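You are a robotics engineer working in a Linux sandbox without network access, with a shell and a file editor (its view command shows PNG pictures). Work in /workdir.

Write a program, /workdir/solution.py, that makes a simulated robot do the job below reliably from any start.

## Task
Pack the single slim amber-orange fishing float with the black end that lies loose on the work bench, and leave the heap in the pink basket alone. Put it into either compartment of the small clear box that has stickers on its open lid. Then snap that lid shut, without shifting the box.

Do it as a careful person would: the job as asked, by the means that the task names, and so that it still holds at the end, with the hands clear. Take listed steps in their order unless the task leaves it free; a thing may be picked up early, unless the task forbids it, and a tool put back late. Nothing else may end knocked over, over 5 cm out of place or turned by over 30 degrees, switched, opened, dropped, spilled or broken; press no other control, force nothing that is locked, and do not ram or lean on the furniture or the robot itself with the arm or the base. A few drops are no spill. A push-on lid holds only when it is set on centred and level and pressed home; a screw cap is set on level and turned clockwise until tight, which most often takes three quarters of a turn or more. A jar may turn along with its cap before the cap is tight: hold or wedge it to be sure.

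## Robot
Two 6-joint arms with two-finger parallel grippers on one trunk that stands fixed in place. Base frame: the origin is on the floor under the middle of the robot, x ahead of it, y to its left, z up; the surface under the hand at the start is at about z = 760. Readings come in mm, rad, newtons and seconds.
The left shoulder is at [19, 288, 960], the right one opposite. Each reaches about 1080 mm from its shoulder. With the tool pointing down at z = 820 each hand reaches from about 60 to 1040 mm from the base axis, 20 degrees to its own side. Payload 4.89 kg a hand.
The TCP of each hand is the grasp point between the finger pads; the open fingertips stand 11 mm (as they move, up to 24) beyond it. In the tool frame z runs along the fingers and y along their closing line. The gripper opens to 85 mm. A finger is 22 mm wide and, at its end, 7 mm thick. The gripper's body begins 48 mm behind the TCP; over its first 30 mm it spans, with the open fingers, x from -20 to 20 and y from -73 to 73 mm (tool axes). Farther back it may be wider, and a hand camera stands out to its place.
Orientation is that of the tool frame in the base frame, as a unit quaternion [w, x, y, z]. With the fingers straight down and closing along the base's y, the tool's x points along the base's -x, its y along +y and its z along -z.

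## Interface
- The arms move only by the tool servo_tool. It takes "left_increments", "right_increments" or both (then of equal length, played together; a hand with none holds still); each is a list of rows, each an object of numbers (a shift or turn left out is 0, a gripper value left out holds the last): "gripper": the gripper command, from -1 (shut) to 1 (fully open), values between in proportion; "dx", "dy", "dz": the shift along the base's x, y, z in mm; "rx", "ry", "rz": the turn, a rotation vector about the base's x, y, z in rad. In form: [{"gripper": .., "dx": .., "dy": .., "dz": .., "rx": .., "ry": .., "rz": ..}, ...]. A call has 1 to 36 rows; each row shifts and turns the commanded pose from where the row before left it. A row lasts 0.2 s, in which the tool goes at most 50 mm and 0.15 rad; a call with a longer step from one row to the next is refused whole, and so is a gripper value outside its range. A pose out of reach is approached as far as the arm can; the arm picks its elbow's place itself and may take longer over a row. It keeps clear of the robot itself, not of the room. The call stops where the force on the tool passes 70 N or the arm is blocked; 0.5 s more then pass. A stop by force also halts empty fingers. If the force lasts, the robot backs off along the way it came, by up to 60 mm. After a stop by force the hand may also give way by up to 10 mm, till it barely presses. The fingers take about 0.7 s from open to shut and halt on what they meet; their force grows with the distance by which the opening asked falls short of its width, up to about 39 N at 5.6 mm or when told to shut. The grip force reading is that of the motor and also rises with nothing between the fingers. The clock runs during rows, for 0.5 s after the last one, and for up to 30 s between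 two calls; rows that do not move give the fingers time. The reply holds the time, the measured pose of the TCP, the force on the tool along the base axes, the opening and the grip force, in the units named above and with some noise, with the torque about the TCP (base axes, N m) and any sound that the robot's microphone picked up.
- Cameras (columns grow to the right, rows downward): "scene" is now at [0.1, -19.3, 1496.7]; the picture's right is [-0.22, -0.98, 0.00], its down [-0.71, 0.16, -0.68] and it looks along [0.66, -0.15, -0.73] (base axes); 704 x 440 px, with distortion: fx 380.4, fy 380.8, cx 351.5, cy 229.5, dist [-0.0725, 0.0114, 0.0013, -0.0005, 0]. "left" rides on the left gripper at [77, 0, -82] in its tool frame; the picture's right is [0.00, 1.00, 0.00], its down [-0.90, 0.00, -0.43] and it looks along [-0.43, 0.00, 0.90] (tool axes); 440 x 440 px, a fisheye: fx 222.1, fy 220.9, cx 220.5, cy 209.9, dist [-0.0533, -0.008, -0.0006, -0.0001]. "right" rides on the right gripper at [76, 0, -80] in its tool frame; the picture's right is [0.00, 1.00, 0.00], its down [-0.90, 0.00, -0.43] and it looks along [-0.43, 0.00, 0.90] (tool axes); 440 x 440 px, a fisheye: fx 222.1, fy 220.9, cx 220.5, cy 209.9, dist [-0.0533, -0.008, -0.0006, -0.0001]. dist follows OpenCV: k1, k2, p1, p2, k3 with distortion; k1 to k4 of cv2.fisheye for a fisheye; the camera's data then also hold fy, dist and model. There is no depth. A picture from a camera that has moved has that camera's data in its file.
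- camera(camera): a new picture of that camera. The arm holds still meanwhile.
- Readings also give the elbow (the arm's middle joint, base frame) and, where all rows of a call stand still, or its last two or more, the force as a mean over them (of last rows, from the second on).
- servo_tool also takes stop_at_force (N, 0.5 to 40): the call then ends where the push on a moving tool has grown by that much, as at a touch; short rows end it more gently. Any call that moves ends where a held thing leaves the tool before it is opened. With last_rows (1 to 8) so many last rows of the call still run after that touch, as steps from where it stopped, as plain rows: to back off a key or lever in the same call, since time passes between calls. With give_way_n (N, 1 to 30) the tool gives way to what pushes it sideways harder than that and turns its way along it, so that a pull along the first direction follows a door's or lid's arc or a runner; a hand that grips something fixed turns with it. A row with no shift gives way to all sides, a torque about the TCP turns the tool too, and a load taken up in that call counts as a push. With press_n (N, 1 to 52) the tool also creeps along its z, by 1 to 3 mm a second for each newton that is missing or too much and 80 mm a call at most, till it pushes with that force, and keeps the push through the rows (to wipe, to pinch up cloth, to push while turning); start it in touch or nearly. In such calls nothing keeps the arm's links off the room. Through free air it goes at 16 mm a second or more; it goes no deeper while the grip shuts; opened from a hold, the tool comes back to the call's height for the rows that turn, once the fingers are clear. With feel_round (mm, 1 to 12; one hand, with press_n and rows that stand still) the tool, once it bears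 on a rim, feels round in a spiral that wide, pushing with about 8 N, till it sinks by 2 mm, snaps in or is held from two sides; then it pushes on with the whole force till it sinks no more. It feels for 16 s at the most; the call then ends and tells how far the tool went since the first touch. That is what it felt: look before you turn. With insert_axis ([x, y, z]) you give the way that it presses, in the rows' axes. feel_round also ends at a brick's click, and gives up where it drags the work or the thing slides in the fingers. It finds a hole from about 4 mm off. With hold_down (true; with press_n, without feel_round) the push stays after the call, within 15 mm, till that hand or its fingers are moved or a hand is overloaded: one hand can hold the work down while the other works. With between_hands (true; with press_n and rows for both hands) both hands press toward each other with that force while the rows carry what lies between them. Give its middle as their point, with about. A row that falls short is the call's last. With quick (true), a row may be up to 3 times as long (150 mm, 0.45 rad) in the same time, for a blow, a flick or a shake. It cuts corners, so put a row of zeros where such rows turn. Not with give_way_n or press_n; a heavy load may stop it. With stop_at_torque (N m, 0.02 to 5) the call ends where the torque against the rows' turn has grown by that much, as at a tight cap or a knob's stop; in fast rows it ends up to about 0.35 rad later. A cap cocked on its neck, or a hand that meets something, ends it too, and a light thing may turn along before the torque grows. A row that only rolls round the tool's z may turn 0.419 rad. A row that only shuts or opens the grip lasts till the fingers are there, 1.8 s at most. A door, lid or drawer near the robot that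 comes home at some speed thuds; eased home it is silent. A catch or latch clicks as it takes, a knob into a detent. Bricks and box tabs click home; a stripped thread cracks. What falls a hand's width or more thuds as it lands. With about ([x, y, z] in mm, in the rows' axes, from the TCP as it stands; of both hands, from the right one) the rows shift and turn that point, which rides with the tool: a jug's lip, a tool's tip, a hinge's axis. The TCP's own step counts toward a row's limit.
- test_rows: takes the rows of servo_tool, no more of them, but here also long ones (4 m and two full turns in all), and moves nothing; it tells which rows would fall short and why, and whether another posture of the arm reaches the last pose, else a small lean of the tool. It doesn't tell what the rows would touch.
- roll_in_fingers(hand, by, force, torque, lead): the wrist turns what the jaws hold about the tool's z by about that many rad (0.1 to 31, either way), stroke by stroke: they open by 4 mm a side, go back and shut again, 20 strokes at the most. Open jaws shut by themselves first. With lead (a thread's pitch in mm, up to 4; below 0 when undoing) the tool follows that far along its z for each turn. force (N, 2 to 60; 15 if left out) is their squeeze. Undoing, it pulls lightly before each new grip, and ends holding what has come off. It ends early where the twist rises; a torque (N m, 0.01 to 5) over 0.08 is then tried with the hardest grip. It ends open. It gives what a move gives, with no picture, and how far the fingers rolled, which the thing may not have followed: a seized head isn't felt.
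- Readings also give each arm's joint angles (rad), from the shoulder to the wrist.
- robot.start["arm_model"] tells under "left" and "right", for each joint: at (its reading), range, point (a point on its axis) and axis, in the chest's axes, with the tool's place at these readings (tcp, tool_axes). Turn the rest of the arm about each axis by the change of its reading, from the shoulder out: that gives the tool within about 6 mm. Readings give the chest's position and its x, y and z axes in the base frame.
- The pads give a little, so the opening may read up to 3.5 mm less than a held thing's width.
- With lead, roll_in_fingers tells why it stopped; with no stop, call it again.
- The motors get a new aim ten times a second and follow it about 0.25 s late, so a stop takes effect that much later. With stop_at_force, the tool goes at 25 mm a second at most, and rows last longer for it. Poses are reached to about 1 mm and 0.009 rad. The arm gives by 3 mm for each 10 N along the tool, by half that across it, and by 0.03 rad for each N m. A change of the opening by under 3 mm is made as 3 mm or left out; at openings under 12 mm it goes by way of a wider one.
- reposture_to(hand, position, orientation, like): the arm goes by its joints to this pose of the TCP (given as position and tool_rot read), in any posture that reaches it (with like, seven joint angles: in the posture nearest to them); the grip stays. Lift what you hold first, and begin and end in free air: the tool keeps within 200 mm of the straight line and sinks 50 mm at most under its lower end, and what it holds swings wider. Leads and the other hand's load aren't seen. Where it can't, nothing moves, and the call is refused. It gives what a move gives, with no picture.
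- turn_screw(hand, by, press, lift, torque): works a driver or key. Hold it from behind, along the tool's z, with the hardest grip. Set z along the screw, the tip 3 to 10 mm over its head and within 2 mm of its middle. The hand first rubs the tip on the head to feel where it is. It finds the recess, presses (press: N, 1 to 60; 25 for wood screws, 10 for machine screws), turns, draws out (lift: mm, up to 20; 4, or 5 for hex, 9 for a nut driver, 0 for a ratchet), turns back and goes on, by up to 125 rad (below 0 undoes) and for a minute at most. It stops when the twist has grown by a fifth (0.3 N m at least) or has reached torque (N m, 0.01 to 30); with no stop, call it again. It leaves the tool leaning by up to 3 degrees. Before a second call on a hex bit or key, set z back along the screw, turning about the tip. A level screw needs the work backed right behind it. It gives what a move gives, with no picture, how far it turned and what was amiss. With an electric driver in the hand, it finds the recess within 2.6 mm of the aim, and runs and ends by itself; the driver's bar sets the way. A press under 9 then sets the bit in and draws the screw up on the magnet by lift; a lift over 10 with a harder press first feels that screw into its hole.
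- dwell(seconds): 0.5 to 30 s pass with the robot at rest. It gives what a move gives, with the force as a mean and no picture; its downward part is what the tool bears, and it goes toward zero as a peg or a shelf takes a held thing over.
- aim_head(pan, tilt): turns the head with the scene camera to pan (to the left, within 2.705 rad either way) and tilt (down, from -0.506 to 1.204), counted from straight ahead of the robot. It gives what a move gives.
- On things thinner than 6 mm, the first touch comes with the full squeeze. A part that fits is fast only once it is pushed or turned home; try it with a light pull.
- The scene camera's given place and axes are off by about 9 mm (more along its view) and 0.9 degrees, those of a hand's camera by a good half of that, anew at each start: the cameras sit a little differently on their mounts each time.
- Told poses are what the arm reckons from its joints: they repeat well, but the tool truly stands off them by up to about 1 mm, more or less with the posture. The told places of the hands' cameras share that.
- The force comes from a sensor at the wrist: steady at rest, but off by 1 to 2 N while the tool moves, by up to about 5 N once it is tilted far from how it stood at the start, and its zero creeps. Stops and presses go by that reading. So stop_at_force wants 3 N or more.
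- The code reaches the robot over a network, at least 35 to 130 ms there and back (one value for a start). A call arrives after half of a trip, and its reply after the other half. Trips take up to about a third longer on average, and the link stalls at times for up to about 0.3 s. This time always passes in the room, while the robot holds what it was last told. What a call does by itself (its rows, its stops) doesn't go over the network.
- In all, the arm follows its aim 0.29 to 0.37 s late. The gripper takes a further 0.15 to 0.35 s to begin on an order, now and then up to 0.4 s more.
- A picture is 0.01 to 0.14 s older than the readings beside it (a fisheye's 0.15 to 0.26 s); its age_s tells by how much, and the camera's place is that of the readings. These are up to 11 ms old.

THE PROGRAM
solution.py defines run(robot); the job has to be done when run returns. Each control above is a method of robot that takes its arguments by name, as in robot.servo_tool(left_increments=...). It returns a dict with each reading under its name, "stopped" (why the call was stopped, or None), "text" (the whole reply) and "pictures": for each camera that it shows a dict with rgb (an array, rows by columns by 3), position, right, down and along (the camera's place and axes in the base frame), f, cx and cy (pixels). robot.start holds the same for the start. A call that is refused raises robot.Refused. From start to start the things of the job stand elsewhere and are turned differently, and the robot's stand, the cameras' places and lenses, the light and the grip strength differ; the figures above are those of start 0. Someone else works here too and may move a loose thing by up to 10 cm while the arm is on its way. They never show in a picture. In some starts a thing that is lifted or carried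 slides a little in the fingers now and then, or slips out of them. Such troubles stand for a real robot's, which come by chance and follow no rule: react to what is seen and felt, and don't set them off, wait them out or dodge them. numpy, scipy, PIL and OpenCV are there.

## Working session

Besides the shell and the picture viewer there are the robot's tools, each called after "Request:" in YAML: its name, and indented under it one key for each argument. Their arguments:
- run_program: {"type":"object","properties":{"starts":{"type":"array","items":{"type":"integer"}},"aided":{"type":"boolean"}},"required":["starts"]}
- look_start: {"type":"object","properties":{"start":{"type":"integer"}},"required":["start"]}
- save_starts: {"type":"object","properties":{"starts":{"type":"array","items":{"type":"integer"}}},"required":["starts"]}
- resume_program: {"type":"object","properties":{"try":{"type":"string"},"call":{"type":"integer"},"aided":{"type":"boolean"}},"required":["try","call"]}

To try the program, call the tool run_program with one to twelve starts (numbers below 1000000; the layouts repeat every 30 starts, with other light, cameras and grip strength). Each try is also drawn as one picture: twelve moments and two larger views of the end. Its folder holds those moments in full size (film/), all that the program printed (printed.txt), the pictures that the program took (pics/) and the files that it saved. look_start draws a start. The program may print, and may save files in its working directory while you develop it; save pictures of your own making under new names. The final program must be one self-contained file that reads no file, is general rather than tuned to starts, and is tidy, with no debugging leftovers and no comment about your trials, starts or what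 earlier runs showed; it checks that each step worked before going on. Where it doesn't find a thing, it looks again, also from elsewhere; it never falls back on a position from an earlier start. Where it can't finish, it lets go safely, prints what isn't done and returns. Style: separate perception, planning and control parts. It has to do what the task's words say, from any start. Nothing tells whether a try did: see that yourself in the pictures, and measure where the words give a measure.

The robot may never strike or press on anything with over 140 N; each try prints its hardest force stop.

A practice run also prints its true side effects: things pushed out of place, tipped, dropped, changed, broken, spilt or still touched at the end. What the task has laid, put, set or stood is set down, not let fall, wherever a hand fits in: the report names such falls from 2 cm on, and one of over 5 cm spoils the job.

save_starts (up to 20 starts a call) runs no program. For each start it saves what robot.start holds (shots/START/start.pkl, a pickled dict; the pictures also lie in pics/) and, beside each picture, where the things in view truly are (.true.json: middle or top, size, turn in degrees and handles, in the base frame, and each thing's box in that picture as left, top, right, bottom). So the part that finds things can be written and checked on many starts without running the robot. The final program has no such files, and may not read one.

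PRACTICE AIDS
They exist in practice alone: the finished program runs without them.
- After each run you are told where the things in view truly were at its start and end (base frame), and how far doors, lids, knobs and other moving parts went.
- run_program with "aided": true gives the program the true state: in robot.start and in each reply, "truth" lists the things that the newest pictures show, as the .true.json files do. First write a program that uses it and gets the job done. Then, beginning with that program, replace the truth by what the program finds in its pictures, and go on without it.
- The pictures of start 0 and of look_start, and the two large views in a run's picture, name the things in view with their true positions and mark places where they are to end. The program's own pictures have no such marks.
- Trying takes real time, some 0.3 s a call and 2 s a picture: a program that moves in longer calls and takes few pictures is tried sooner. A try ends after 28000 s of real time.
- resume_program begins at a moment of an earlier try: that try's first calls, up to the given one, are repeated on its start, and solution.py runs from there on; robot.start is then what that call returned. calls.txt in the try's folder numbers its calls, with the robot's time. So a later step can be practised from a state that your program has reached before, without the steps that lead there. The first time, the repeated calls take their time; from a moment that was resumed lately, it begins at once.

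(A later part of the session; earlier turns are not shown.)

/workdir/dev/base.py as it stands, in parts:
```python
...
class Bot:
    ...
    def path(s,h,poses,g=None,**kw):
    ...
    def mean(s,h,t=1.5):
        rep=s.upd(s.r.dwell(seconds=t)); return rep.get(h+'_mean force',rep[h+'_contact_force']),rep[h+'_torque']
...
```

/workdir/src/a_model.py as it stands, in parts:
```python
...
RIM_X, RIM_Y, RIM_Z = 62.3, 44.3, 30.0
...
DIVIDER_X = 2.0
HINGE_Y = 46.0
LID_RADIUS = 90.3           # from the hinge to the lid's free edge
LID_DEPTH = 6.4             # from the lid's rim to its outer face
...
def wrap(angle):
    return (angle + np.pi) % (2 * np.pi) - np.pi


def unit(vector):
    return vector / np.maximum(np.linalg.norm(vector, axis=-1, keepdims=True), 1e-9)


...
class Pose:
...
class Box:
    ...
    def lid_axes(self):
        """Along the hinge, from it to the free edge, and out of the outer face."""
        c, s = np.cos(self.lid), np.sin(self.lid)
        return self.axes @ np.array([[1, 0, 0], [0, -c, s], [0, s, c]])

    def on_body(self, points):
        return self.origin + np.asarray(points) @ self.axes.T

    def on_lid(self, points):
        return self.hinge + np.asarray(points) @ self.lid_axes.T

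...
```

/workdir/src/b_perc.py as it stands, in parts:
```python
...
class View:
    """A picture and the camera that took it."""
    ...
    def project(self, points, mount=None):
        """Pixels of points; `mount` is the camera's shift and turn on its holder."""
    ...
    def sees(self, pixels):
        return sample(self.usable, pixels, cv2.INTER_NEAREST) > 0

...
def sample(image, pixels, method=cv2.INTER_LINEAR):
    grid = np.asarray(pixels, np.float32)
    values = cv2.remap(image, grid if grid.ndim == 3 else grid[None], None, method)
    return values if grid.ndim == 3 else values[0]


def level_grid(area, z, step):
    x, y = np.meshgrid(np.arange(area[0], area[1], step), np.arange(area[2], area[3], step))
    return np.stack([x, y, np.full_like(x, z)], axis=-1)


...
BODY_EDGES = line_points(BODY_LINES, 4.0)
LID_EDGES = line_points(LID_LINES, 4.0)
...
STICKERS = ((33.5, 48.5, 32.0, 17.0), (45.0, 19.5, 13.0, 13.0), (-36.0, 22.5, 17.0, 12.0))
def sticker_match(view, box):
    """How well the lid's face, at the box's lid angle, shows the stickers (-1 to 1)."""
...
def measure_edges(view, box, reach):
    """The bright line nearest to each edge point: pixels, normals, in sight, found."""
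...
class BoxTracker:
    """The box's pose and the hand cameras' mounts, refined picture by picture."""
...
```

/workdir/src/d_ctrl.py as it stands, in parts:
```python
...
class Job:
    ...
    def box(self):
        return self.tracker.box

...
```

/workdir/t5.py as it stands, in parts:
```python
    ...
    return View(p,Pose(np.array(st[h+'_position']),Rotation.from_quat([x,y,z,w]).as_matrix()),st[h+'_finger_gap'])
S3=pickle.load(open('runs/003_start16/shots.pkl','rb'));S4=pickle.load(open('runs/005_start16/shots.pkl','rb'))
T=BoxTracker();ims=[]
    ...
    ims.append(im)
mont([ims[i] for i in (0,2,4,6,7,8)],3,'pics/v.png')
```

```bash
cd /workdir && for s in 17 9 8; do echo == $s; cat runs/008_start$s/log.txt | cut -c1-190; done
```

```text
== 17
   6.9 #0 floats [] true ([639.0, 175.0, 765.0], 159.0)
   6.9 #0 use left
  11.4 #1 box True [129.0, 137.0, 0.4] [521.7, 85.9, 760.1, -15.2, 119.7] st 0.85 true ([522.0, 87.0, 775.0], -14.0, 0, 120.1)
  15.8 #2 box True [123.0, 137.0, 1.0] [521.0, 87.8, 760.1, -15.1, 119.7] st 0.88 true ([522.0, 87.0, 775.0], -14.0, 0, 120.1)
  23.8 #3 box True [137.0, 137.0, 1.4] [521.2, 87.9, 760.2, -15.0, 119.5] st 0.89 true ([522.0, 87.0, 775.0], -14.0, 0, 120.1)
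  32.4 #4 floats [] true ([639.0, 175.0, 765.0], 159.0)
  33.8 #5 floats [] true ([639.0, 175.0, 765.0], 159.0)
  35.5 #6 floats [] true ([639.0, 175.0, 765.0], 159.0)
  39.1 #7 floats [] true ([639.0, 175.0, 765.0], 159.0)
  42.9 #8 floats [([645.7, 170.4], -146)] true ([639.0, 175.0, 765.0], 159.0)
  49.1 #9 floats [([638.2, 174.7], 159)] true ([639.0, 175.0, 765.0], 159.0)
  49.1 #9 use left
  58.3 #10 floats [([639.4, 173.6], 159)] true ([639.0, 175.0, 765.0], 159.0)
  64.0 #10 touch_down [632.4 173.4 766. ]
  67.2 #10 pick (0.5, 30.0, 6.9, 9.4)
  67.2 #11 held -6.897405660377358
  75.9 #12 held -13.874773139745917
  75.9 #12 box True [51.0, 51.0, 3.3] [521.5, 88.0, 759.6, -14.7, 119.4] st 0.0 true ([522.0, 87.0, 775.0], -14.0, 0, 120.1)
  83.4 #12 touch_down [546.8  57.3 769.9]
  87.0 #12 deliver 
  91.3 #13 floats [([549.3, 68.0], -105)] true ([550.0, 67.0, 768.0], -105.0)
  93.3 #14 floats [([549.9, 67.2], -105)] true ([550.0, 67.0, 768.0], -105.0)
  93.3 #14 with_height [549.2  67.3 766.6]
  93.3 #14 use left
  97.2 #15 box True [133.0, 137.0, 0.1] [521.2, 87.9, 759.6, -14.7, 119.4] st 0.89 true ([522.0, 87.0, 775.0], -14.0, 0, 120.1)
  97.2 #15 choose_pinch Pinch(corner=1, facing=1, lean=0, until=np.float64(0.8726646259971648))
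 103.4 #16 box True [133.0, 137.0, 5.4] [521.0, 87.4, 759.4, -14.8, 120.2] st 0.0 true ([522.0, 87.0, 775.0], -14.0, 0, 120.1)
 105.4 #17 box True [104.0, 137.0, 0.4] [521.1, 87.4, 759.3, -14.7, 120.3] st 0.0 true ([522.0, 87.0, 775.0], -14.0, 0, 120.1)
 123.5 #18 box True [101.0, 137.0, 0.6] [521.8, 86.8, 759.0, -14.1, 50.1] st 0.0 true ([523.0, 86.0, 775.0], -14.0, 0, 49.8)
 123.5 #18 turn_lid 
 129.1 #19 box True [65.0, 102.0, 0.6] [521.7, 86.4, 759.2, -14.0, 50.1] st 0.31 true ([523.0, 86.0, 775.0], -14.0, 0, 49.8)
 140.9 #19 press (array([514.9,  55.4, 799.7]), [-1.6, 1.3, 12.3])
 140.9 #19 heard click
 140.9 #19 STOP stopped in row 7 (left hand): the force on the tool passed its limit at 70 N (the readings are from after the stop); the commanded pose is now the measured one
 142.7 #19 press (array([515. ,  55.2, 797. ]), [-0.5, 0.5, 4.0])
 153.8 #20 lid_is_shut (np.True_, (np.float64(1.6643954172359372), True, True))
== 9
   7.8 #0 floats [([818.5, -9.1], -157)] true ([824.0, -16.0, 765.0], -156.0)
   7.8 #0 use left
  17.5 #2 box True [120.0, 137.0, 0.2] [546.2, 39.6, 759.9, 179.3, 119.3] st 0.62 true ([543.0, 42.0, 775.0], 179.0, 0, 120.1)
  21.9 #3 box True [128.0, 137.0, 1.6] [542.6, 40.8, 760.0, 179.4, 119.5] st 0.54 true ([543.0, 42.0, 775.0], 179.0, 0, 120.1)
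  31.3 #4 box True [135.0, 137.0, 0.3] [542.7, 40.8, 760.0, 179.3, 119.5] st 0.28 true ([543.0, 42.0, 775.0], 179.0, 0, 120.1)
  31.3 #4 box True [135.0, 137.0, 0.1] [542.8, 40.7, 760.0, 179.3, 119.6] st 0.27 true ([543.0, 42.0, 775.0], 179.0, 0, 120.1)
  34.7 #5 floats [([824.1, -15.9], -156)] true ([824.0, -16.0, 765.0], -156.0)
  34.7 #5 use left
  38.9 #6 box True [133.0, 137.0, 0.8] [543.0, 41.0, 760.0, 179.4, 119.6] st -0.39 true ([543.0, 42.0, 775.0], 179.0, 0, 120.1)
  43.3 #7 box True [125.0, 137.0, 0.3] [543.0, 40.9, 760.0, 179.3, 119.6] st 0.62 true ([543.0, 42.0, 775.0], 179.0, 0, 120.1)
  47.3 #8 box True [124.0, 137.0, 0.3] [542.9, 41.0, 760.0, 179.4, 119.6] st 0.57 true ([543.0, 42.0, 775.0], 179.0, 0, 120.1)
  56.7 #9 box True [133.0, 137.0, 0.5] [542.9, 40.9, 760.0, 179.3, 119.6] st 0.25 true ([543.0, 42.0, 775.0], 179.0, 0, 120.1)
  56.7 #9 box True [134.0, 137.0, 0.1] [542.7, 40.9, 760.1, 179.3, 119.6] st 0.24 true ([543.0, 42.0, 775.0], 179.0, 0, 120.1)
  66.1 #10 floats [([827.1, -15.1], -157)] true ([824.0, -16.0, 765.0], -156.0)
  72.2 #10 touch_down [833.8 -14.5 766.3]
  75.6 #10 pick (-0.5, 30.0, 6.4, 9.3)
  75.6 #11 held 7.591074681238616
  86.4 #12 held 7.841095890410959
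  86.4 #12 box True [79.0, 83.0, 1.8] [542.7, 41.1, 760.0, 179.0, 119.7] st 0.0 true ([543.0, 42.0, 775.0], 179.0, 0, 120.1)
  94.5 #12 touch_down [572.5  34.4 769.7]
  99.0 #12 deliver 
 103.6 #13 floats [([572.6, 42.4], 89)] true ([573.0, 43.0, 768.0], 89.0)
 105.8 #14 floats [([574.1, 41.3], 89)] true ([573.0, 43.0, 768.0], 89.0)
 105.8 #14 with_height [572.5  42.7 769.3]
 105.8 #14 use left
 109.8 #15 box True [124.0, 137.0, 0.2] [542.8, 41.2, 759.9, 179.0, 119.6] st 0.56 true ([543.0, 42.0, 775.0], 179.0, 0, 120.1)
 113.8 #16 box True [121.0, 137.0, 1.0] [543.1, 41.0, 759.9, 178.9, 119.5] st 0.65 true ([543.0, 42.0, 775.0], 179.0, 0, 120.1)
 117.8 #17 box True [133.0, 137.0, 0.9] [542.9, 41.1, 759.8, 179.0, 119.6] st -0.29 true ([543.0, 42.0, 775.0], 179.0, 0, 120.1)
 122.1 #18 box True [137.0, 137.0, 0.3] [542.9, 41.1, 759.8, 179.0, 119.6] st 0.33 true ([543.0, 42.0, 775.0], 179.0, 0, 120.1)
 122.1 #18 box True [137.0, 137.0, 0.1] [542.7, 41.0, 759.9, 179.0, 119.7] st 0.31 true ([543.0, 42.0, 775.0], 179.0, 0, 120.1)
 122.1 #18 choose_pinch Pinch(corner=-1, facing=1, lean=0, until=np.float64(0.8726646259971648))
 131.3 #19 box True [104.0, 137.0, 0.7] [542.8, 41.4, 759.8, 179.1, 119.9] st 0.0 true ([543.0, 42.0, 775.0], 179.0, 0, 120.1)
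 133.4 #20 box True [104.0, 137.0, 0.4] [542.8, 41.3, 759.7, 179.1, 119.9] st 0.0 true ([543.0, 42.0, 775.0], 179.0, 0, 120.1)
 152.6 #21 box True [78.0, 137.0, 1.6] [541.5, 40.1, 760.0, -179.8, 50.4] st 0.0 true ([541.0, 42.0, 775.0], 178.0, 0, 49.3)
 152.6 #21 turn_lid 
 158.7 #22 box True [61.0, 102.0, 1.4] [541.5, 40.1, 760.1, 180.0, 50.4] st 0.43 true ([541.0, 42.0, 775.0], 178.0, 0, 49.3)
 170.8 #22 press (array([541.8,  71.5, 800. ]), [-2.2, 0.9, 10.6])
 170.8 #22 heard click
 174.0 #22 press (array([542.4,  71.3, 796.7]), [-2.3, 2.2, 20.4])
 184.9 #23 lid_is_shut (np.True_, (np.float64(1.0186224891173197), True, True))
== 8
   7.2 #0 floats [([747.2, 213.6], -43)] true ([739.0, 202.0, 765.0], -44.0)
   7.2 #0 use left
  13.5 #1 box True [136.0, 137.0, 0.3] [597.1, -270.0, 760.0, 166.6, 119.9] st 0.77 true ([596.0, -266.0, 775.0], 167.0, 0, 120.1)
  18.2 #2 box True [137.0, 137.0, 1.8] [595.0, -267.9, 760.1, 166.5, 119.8] st 0.91 true ([596.0, -266.0, 775.0], 167.0, 0, 120.1)
  21.5 #3 box True [137.0, 137.0, 2.5] [595.1, -268.0, 760.2, 166.4, 119.6] st 0.34 true ([596.0, -266.0, 775.0], 167.0, 0, 120.1)
  30.9 #4 box True [137.0, 137.0, 1.4] [595.0, -268.2, 760.2, 166.3, 119.5] st 0.24 true ([596.0, -266.0, 775.0], 167.0, 0, 120.1)
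  30.9 #4 box True [137.0, 137.0, 0.3] [594.9, -268.8, 760.3, 166.3, 119.3] st 0.19 true ([596.0, -266.0, 775.0], 167.0, 0, 120.1)
  35.1 #5 floats [([737.5, 201.6], -44)] true ([739.0, 202.0, 765.0], -44.0)
  35.1 #5 use left
  44.2 #6 box True [137.0, 137.0, 0.6] [595.0, -268.4, 760.3, 166.3, 119.4] st 0.31 true ([596.0, -266.0, 775.0], 167.0, 0, 120.1)
  47.9 #7 box True [137.0, 137.0, 0.5] [595.0, -268.4, 760.2, 166.3, 119.4] st 0.89 true ([596.0, -266.0, 775.0], 167.0, 0, 120.1)
  52.2 #8 box True [132.0, 132.0, 0.6] [595.1, -268.3, 760.1, 166.3, 119.5] st 0.73 true ([596.0, -266.0, 775.0], 167.0, 0, 120.1)
  56.0 #9 box True [137.0, 137.0, 0.3] [595.1, -268.4, 760.1, 166.3, 119.5] st 0.24 true ([596.0, -266.0, 775.0], 167.0, 0, 120.1)
  56.0 #9 box True [137.0, 137.0, 0.2] [595.3, -268.5, 760.2, 166.2, 119.5] st 0.22 true ([596.0, -266.0, 775.0], 167.0, 0, 120.1)
  64.7 #10 floats [([739.1, 200.6], -45)] true ([739.0, 202.0, 765.0], -44.0)
  70.2 #10 touch_down [738.8 200.6 760.1]
  73.3 #10 pick (0, 30.0, 0.0, 9.2)
  73.3 #11 held -1.5482005141388175
  83.0 #12 held 0.6947791164658634
  83.0 #12 box True [67.0, 67.0, 0.5] [595.1, -268.5, 760.1, 166.3, 119.5] st 0.0 true ([596.0, -266.0, 775.0], 167.0, 0, 120.1)
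  90.5 #12 touch_down [ 564.6 -259.8  763.9]
  94.4 #12 deliver 
  98.4 #13 floats [([564.1, -259.1], -104)] true ([565.0, -259.0, 768.0], -104.0)
 100.4 #14 floats [([562.1, -259.6], -102)] true ([565.0, -259.0, 768.0], -104.0)
 100.4 #14 with_height [ 564.2 -258.3  770.2]
 105.8 #14 use right
 108.8 #15 box True [137.0, 137.0, 1.2] [594.8, -269.8, 760.0, 166.4, 119.3] st 0.88 true ([596.0, -266.0, 775.0], 167.0, 0, 120.1)
 112.5 #16 box True [133.0, 137.0, 0.5] [594.7, -268.3, 760.0, 166.4, 119.4] st 0.89 true ([596.0, -266.0, 775.0], 167.0, 0, 120.1)
 121.5 #17 box True [137.0, 137.0, 1.9] [595.0, -268.3, 760.1, 166.3, 119.5] st 0.49 true ([596.0, -266.0, 775.0], 167.0, 0, 120.1)
 121.5 #17 choose_pinch Pinch(corner=-1, facing=1, lean=0, until=np.float64(0.8726646259971648))
 132.0 #18 box True [133.0, 137.0, 1.4] [595.0, -268.3, 759.7, 166.4, 119.7] st 0.0 true ([596.0, -266.0, 775.0], 167.0, 0, 120.1)
 134.0 #19 box True [122.0, 137.0, 2.2] [595.1, -268.2, 759.7, 166.4, 119.9] st 0.0 true ([596.0, -266.0, 775.0], 167.0, 0, 120.1)
 152.0 #20 box True [105.0, 137.0, 0.7] [596.3, -270.3, 759.7, 165.2, 48.0] st 0.0 true ([597.0, -269.0, 775.0], 165.0, 0, 47.8)
 152.0 #20 turn_lid 
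 157.6 #21 box True [59.0, 99.0, 0.9] [596.0, -270.5, 759.6, 165.2, 48.0] st 0.62 true ([597.0, -269.0, 775.0], 165.0, 0, 47.8)
 169.0 #21 press (array([ 603.9, -240.3,  799.4]), [-1.7, -0.3, 11.9])
 169.0 #21 heard click
 172.0 #21 press (array([ 604.7, -239.9,  796.5]), [-2.0, -0.6, 20.1])
 182.4 #22 lid_is_shut (np.True_, (np.float64(0.9869518922658926), True, True))
```

View /workdir/runs/008_start17/film.png

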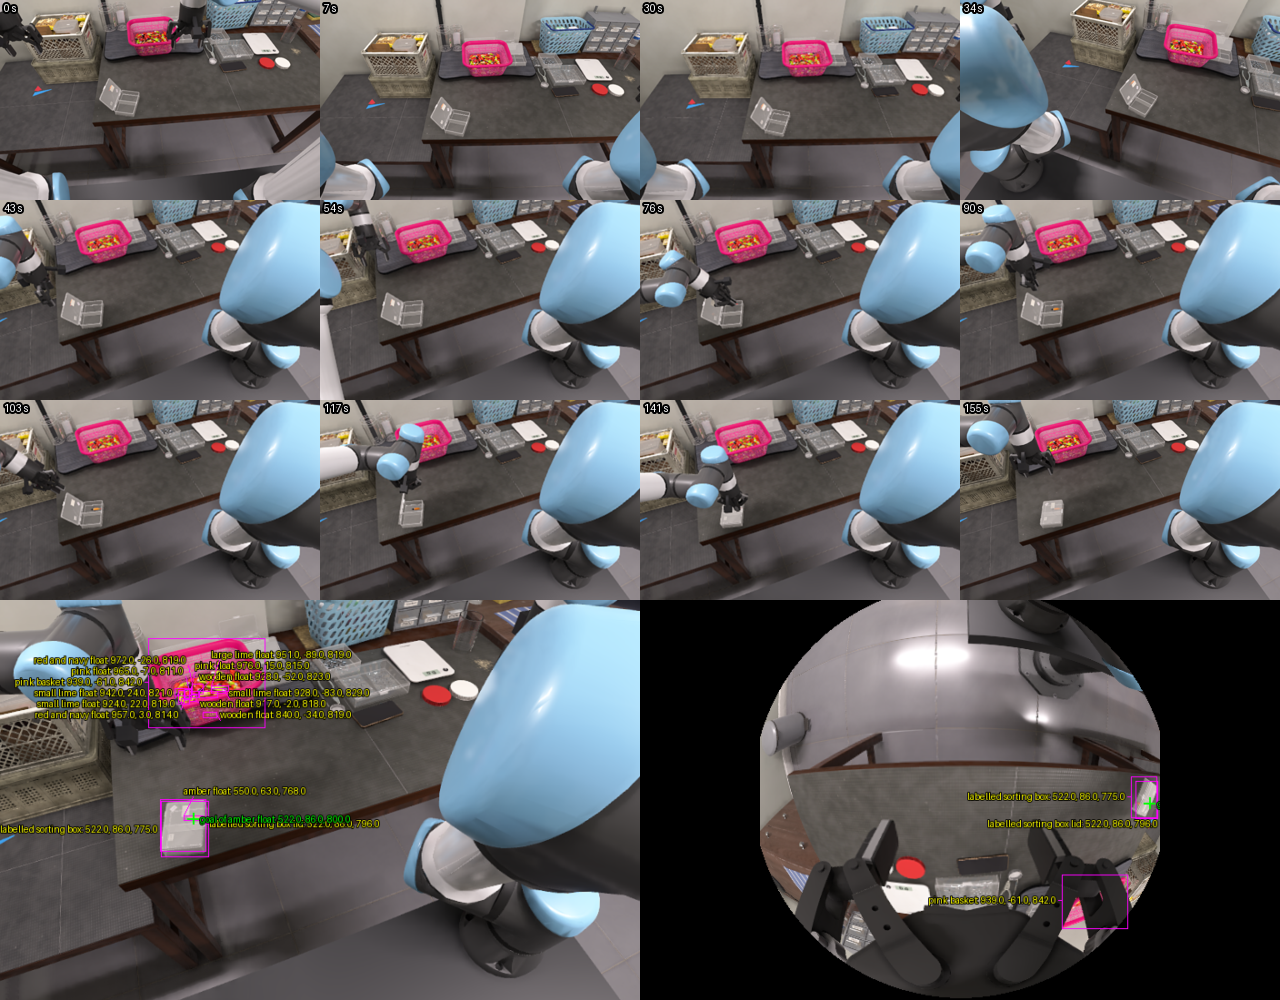

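```bash
cd /workdir && for s in 6 7 3; do echo == $s; grep -E "press|click|held|pick|choose|STOP|raised|lid_is" runs/008_start$s/log.txt | cut -c1-150; done
cat > mt.py <<'E'
import sys,pickle,numpy as np,cv2
# usage: mt.py run:idx run:idx ... [scale]
ims=[]
for a in sys.argv[1:]:
    r,i=a.split(':')
    import glob
    d=glob.glob(f'runs/{r}')[0]
    S=pickle.load(open(d+'/shots.pkl','rb'))
    im=np.asarray(S[int(i)]['rgb']).copy()
    if im.shape[1]!=440: im=cv2.resize(im,(704,440))[:, 132:572].copy()
    cv2.putText(im,a[-14:],(5,15),0,0.5,(255,255,0),1)
    ims.append(im)
while len(ims)%3: ims.append(np.zeros_like(ims[0]))
out=np.vstack([np.hstack(ims[i:i+3]) for i in range(0,len(ims),3)])
cv2.imwrite('pics/v.png',out[...,::-1])
E
python3 mt.py 008_start9:1 008_start9:6 008_start9:4 008_start8:4 008_start8:3 008_start8:23 2>&1 | tail -1 || true
python3 mt.py 008_start9:1 008_start9:6 008_start9:4 008_start8:4 008_start8:3 008_start8:22
```

```text
== 6
  46.4 #5 pick (0, 30.0, 0.0, 9.2)
  46.4 #6 held -1.6618993135011442
  53.7 #7 held -1.2815533980582525
  80.0 #10 choose_pinch Pinch(corner=-1, facing=1, lean=0, until=np.float64(0.8726646259971648))
 124.0 #14 press (array([ 703.7, -240.1,  800.8]), [-2.0, -0.4, 11.8])
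 124.0 #14 heard click
 127.1 #14 press (array([ 704.1, -240.5,  797.9]), [-1.6, -0.7, 19.5])
 137.6 #15 lid_is_shut (np.True_, (np.float64(1.4517357616753088), True, True))
== 7
  50.0 #5 pick (0, 30.0, 0.0, 9.2)
  50.0 #6 held 3.5455729166666665
  57.0 #7 held -0.2597864768683274
  77.3 #10 choose_pinch Pinch(corner=-1, facing=1, lean=0.5, until=np.float64(0.8726646259971648))
 127.3 #14 heard click
 130.4 #14 press (array([761.2, -93.2, 796.9]), [-0.8, -1.1, 8.0])
 141.2 #15 lid_is_shut (np.True_, (np.float64(1.4198867735859722), True, True))
== 3
  47.2 #5 pick (0, 30.0, 0.0, 9.1)
  47.2 #6 held -1.15
  53.5 #7 held 1.515625
  80.8 #10 choose_pinch Pinch(corner=1, facing=1, lean=0, until=np.float64(0.8726646259971648))
 129.7 #14 press (array([ 666.3, -219.5,  799.6]), [-2.3, -1.0, 12.8])
 129.7 #14 heard click
 132.8 #14 press (array([ 666.8, -219.8,  796.5]), [-1.5, -0.8, 18.9])
 143.3 #15 lid_is_shut (np.True_, (np.float64(1.1378644723698699), True, True))
IndexError: list index out of range
```

View /workdir/pics/v.png

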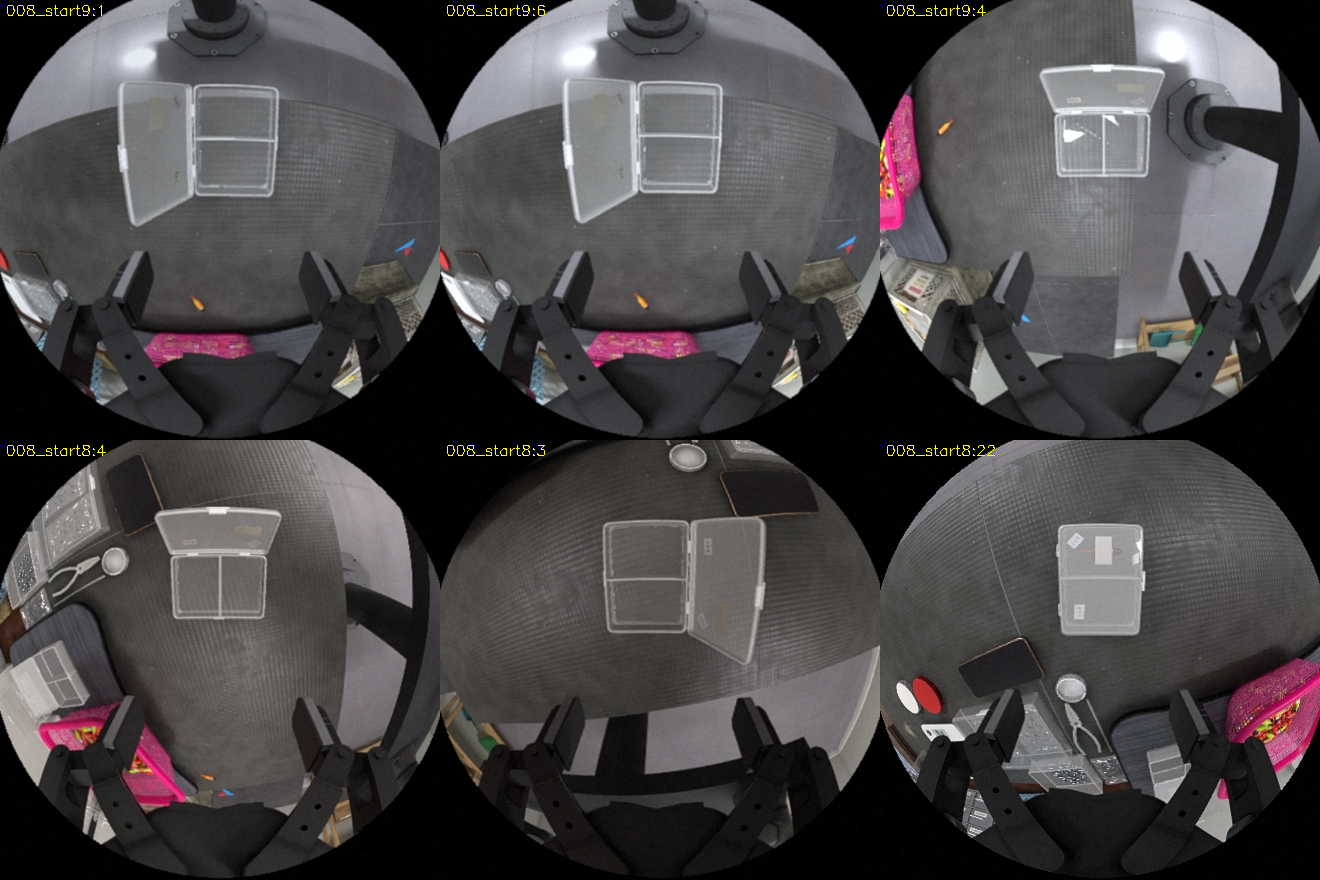

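```bash
cd /workdir && cat > dev/lib.py <<'E'
import pickle,glob,numpy as np,os
src=''.join(open(f'/workdir/src/{n}.py').read() for n in('a_model','b_perc','c_plan','d_ctrl'))
exec(compile(src,'sol','exec'),globals())
def shots(run): return pickle.load(open(f'/workdir/runs/{run}/shots.pkl','rb'))
def pose_of(p):
    s=p['state'];c=p['cam'];w,x,y,z=s[c+'_tool_rot']
    return Pose(np.array(s[c+'_position'],float),Rotation.from_quat([x,y,z,w]).as_matrix())
def view_of(p):
    if p['cam']=='scene': return View(p)
    v=View(p,pose_of(p),p['state'][p['cam']+'_finger_gap'])
    if 'est' in p: v.mount=p['est'][1][5:11] if p['cam']=='left' else p['est'][1][11:17]
    return v
def tru(p,name):
    return next((t for t in p['truth'] if t['name']==name),None)
E
cat > t7.py <<'E'
from dev.lib import *
import sys
runs=[os.path.basename(os.path.dirname(f)) for f in sorted(glob.glob('runs/00[78]*/shots.pkl'))]
numbers=np.concatenate([BODY_EDGES[2],LID_EDGES[2]+5]);nb=len(BODY_EDGES[2])
data=[];x0=[];meta=[]
# dims: rimx, front y, divider, rim z, hinge y, hinge z, lid radius, lid n (sides), lid n(front), lid x
D0=np.array([RIM_X,RIM_Y,DIVIDER_X,RIM_Z,HINGE_Y,RIM_Z,LID_RADIUS,0,0,RIM_X])
def pts(b,D):
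    P=BODY_EDGES[0].copy();n=BODY_EDGES[2]
    P[n==0,0]=-D[0];P[n==2,0]=D[0];P[n==1,0]=D[2];P[n>2,1]=-D[1];P[:,2]=D[3]
    Q=LID_EDGES[0].copy();n=LID_EDGES[2]
    Q[n==0,0]=-D[9];Q[n==1,0]=D[9];Q[n>1,1]=D[6];Q[n<2,2]=D[7];Q[n>1,2]=D[8]
    return np.concatenate([b.on_body(P),b.on_body([0,D[4],D[5]])+Q@b.lid_axes.T])
groups=[]
for r in runs:
    S=shots(r);g={'views':[],'r':r}
    for p in S:
        if 'est' not in p or not p['est'][0]: continue
        tb,tl=tru(p,'labelled sorting box'),tru(p,'labelled sorting box lid')
        v=view_of(p);b=Box(*p['est'][1][:5])
        px,nm,ins,fd=measure_edges(v,b,2.5)
        if tb is None or tl is None: continue
        g['views'].append((v,p['cam'],px,nm,fd,b,tb,tl))
        g['m']=p['est'][1][5:]
    groups.append(g)
# params: D(10), per group: mounts 12, boxA 3 (before turn), boxB 3 (after), per view 3
idx=10;x=[D0]
for g in groups:
    g['i']=idx;A=[v for v in g['views'] if v[7]['now']>100];B=[v for v in g['views'] if v[7]['now']<100]
    x+=[g['m'],[A[0][5].x,A[0][5].y,A[-1][5].yaw],[B[0][5].x,B[0][5].y,B[0][5].yaw],np.zeros(3*len(g['views']))];idx+=18+3*len(g['views'])
x=np.concatenate(x)
def res(x,show=False):
    D=x[:10];R=[(D[4]-46)/0.3,(D[5]-30)/0.3];R=[np.array(R)]
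    for g in groups:
        i=g['i'];R.append(x[i:i+12]/np.tile(BoxTracker.MOUNT,2));done=set()
        for k,(v,c,px,nm,fd,b,tb,tl) in enumerate(g['views']):
            j=i+12+(3 if tl['now']<100 else 0)
            bb=Box(x[j],x[j+1],760.,x[j+2],np.radians(tl['now']))
            e=x[i+18+3*k:i+21+3*k]
            m=x[i:i+6] if c=='left' else x[i+6:i+12]
            o=((v.project(pts(bb,D)+e,m)-px)*nm).sum(1)*fd
            R.append(o/np.sqrt(1+(o/0.7)**2)/1.0);R.append(e/0.4)
            if j not in done:
                done.add(j);R.append(np.array([(bb.x-tb['centre'][0])/0.7,(bb.y-tb['centre'][1])/0.7,wrap(bb.yaw-np.radians(tb['yaw']))/0.008]))
                if show: print(g['r'],tl['now'],np.round((np.array([bb.x,bb.y,760])-[*tb['centre'][:2],760])@bb.axes,1)[:2],round(np.degrees(wrap(bb.yaw-np.radians(tb['yaw']))),1),'est',np.round((b.origin-[*tb['centre'][:2],760])@bb.axes,1))
    return np.concatenate(R)
from scipy.sparse import lil_matrix
s=least_squares(res,x,x_scale='jac',max_nfev=6)
print('rimx, front y, divider, rim z, hinge y, hinge z, lid radius, n sides, n front, lid x');print(D0);print(s.x[:10].round(2));res(s.x,True)
E
time python3 t7.py
```

```text
rimx, front y, divider, rim z, hinge y, hinge z, lid radius, n sides, n front, lid x
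[62.3 44.3  2.  30.  46.  30.  90.3  0.   0.  62.3]
[62.24 43.17  1.88 29.34 45.88 29.94 89.94  0.45  0.96 61.92]
007_start0 120.1 [-1.3  1. ] 0.1 est [-6.1  1.  -0.7]
007_start0 49.4 [-0.4 -0. ] -0.0 est [-0.9  1.4 -0.9]
008_start17 120.1 [-0.7 -0.3] -0.5 est [ 0.  -1.1  0.1]
008_start17 49.8 [-0.8 -0.6] 0.2 est [-1.3  0.5 -1. ]
008_start3 120.1 [-0.  -1.5] -0.2 est [-1.1 -5.9 -0.1]
008_start3 50.1 [ 0.  -1.3] 0.1 est [-0.2 -0.5 -0.9]
008_start6 120.1 [-0.2 -0.8] 0.2 est [1.6 0.8 0.3]
008_start6 49.3 [-0.4  0.3] -0.3 est [-0.6  0.8  0.6]
008_start7 120.1 [-0.9  0.2] 0.5 est [-9.9  7.   0.2]
008_start7 49.8 [-1.6  0. ] -0.0 est [-1.8  1.1 -0.9]
008_start8 120.1 [-0.   1.5] -0.3 est [-2.   3.6  0. ]
008_start8 47.8 [0.3 0.7] 0.3 est [ 0.4  1.4 -0.3]
008_start9 120.1 [2.4 0.3] 0.1 est [-3.3  2.4 -0.1]
008_start9 49.3 [0.3 0.3] 0.1 est [-0.6  1.8 -0. ]
real	0m23.364s
user	0m25.026s
sys	0m0.769s
```

```bash
cd /workdir && cat > t8.py <<'E'
from dev.lib import *
runs=[os.path.basename(os.path.dirname(f)) for f in sorted(glob.glob('runs/00[78]*/shots.pkl'))]
tiles=[];rows=[]
def sm2(view,box):
    local = level_grid((-56.0, 56.0, 9.0, 82.0), LID_DEPTH, 1.0)
    pixels = view.project(box.on_lid(local))
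    seen = view.sees(pixels)
    facing = unit(view.position - box.on_lid([0, 45, 0])) @ box.lid_axes[:, 2]
    if seen.mean() < 0.6 or abs(facing) < 0.15:
        return 0.0,None
    pattern = np.zeros(seen.shape, np.float32)
    for x, y, width, height in STICKERS:
        pattern[(abs(local[..., 0] - x) < width / 2) & (abs(local[..., 1] - y) < height / 2)] = 1
    face = sample(view.rgb, pixels);raw=face.copy()
    face[~seen] = np.median(face[seen],axis=0)
    plain=cv2.medianBlur(face.astype(np.uint8),41).astype(np.float32)
    d=face-plain
    light=cv2.GaussianBlur(d.mean(2),(0,0),0.8); yellow=cv2.GaussianBlur(d@np.float32([.5,.5,-1]),(0,0),1.5)
    mark=np.minimum(np.hypot(light,2.5*np.maximum(yellow,0)),20)
    mark,pattern=(cv2.GaussianBlur(a,(0,0),2.0) for a in(mark,pattern))
    return float(np.corrcoef(mark[seen],pattern[seen])[0,1]),np.hstack([raw,np.dstack([mark*12]*3)])
for r in runs:
    S=shots(r);out=[]
    for i,p in enumerate(S):
        if p['cam']=='scene': continue
        if 'est' in p and p['est'][0]: b=Box(*p['est'][1][:5]);v=view_of(p);m=v.mount
        elif i==len(S)-1: b=replace(b,lid=0.);v=view_of(p);v.mount=m
        else: continue
        a=sticker_match(v,b);c,t=sm2(v,b)
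        if t is None: continue
        neg=max(sm2(v,replace(b,yaw=b.yaw+f,lid=np.radians(l)))[0] for f in(0,np.pi) for l in range(0,183,6) if f or abs(l-np.degrees(b.lid))>20)
        out.append(f'{i}:{a:.2f}/{c:.2f}({neg:.2f})')
        if min(a,c)<0.6: tiles.append(t)
    print(r,' '.join(out))
while len(tiles)%5: tiles.append(tiles[0]*0)
cv2.imwrite('pics/v.png',np.vstack([np.hstack(tiles[i:i+5]) for i in range(0,len(tiles),5)])[...,::-1].clip(0,255))
E
python3 t8.py
```

```text
007_start0 1:0.90/0.94(0.76) 2:0.90/0.91(0.76) 3:0.91/0.93(0.49) 10:0.91/0.93(0.53) 14:0.06/0.07(0.27) 15:0.64/0.74(0.32)
008_start17 1:0.85/0.77(0.24) 2:0.88/0.86(0.73) 3:0.89/0.90(0.53) 15:0.89/0.89(0.56) 19:0.31/0.22(0.27) 20:0.86/0.81(0.41)
008_start3 1:0.90/0.94(0.75) 2:0.89/0.92(0.76) 3:0.91/0.94(0.73) 10:0.91/0.93(0.72) 14:0.22/0.17(0.21) 15:0.49/0.61(0.26)
008_start6 1:0.72/0.86(0.29) 2:0.88/0.89(0.71) 3:0.88/0.92(0.65) 10:0.88/0.91(0.65) 14:0.41/0.52(0.30) 15:0.69/0.70(0.41)
008_start7 1:0.86/0.92(0.68) 2:0.85/0.90(0.41) 3:0.83/0.89(0.48) 10:0.84/0.92(0.68) 14:0.15/0.53(0.32) 15:0.52/0.62(0.27)
008_start8 1:0.77/0.88(0.76) 2:0.91/0.92(0.86) 3:0.34/0.94(0.56) 4:0.19/0.72(0.14) 6:0.31/0.91(0.50) 7:0.89/0.91(0.87) 8:0.73/0.90(0.70) 9:0.22/0.75(0.14) 15:0.88/0.89(0.66) 16:0.89/0.90(0.69) 17:0.49/0.91(0.49) 21:0.62/0.63(0.28) 22:0.84/0.80(0.44)
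008_start9 2:0.62/0.76(0.72) 3:0.54/0.72(0.48) 4:0.27/0.77(0.26) 6:-0.39/0.90(0.42) 7:0.62/0.76(0.65) 8:0.57/0.69(0.50) 9:0.24/0.75(0.30) 15:0.56/0.70(0.54) 16:0.65/0.77(0.61) 17:-0.29/0.89(0.43) 18:0.31/0.77(0.31) 22:0.43/0.52(0.21) 23:0.73/0.65(0.30)[ WARN:0@6.477] global loadsave.cpp:1063 imwrite_ Unsupported depth image for selected encoder is fallbacked to CV_8U.
```

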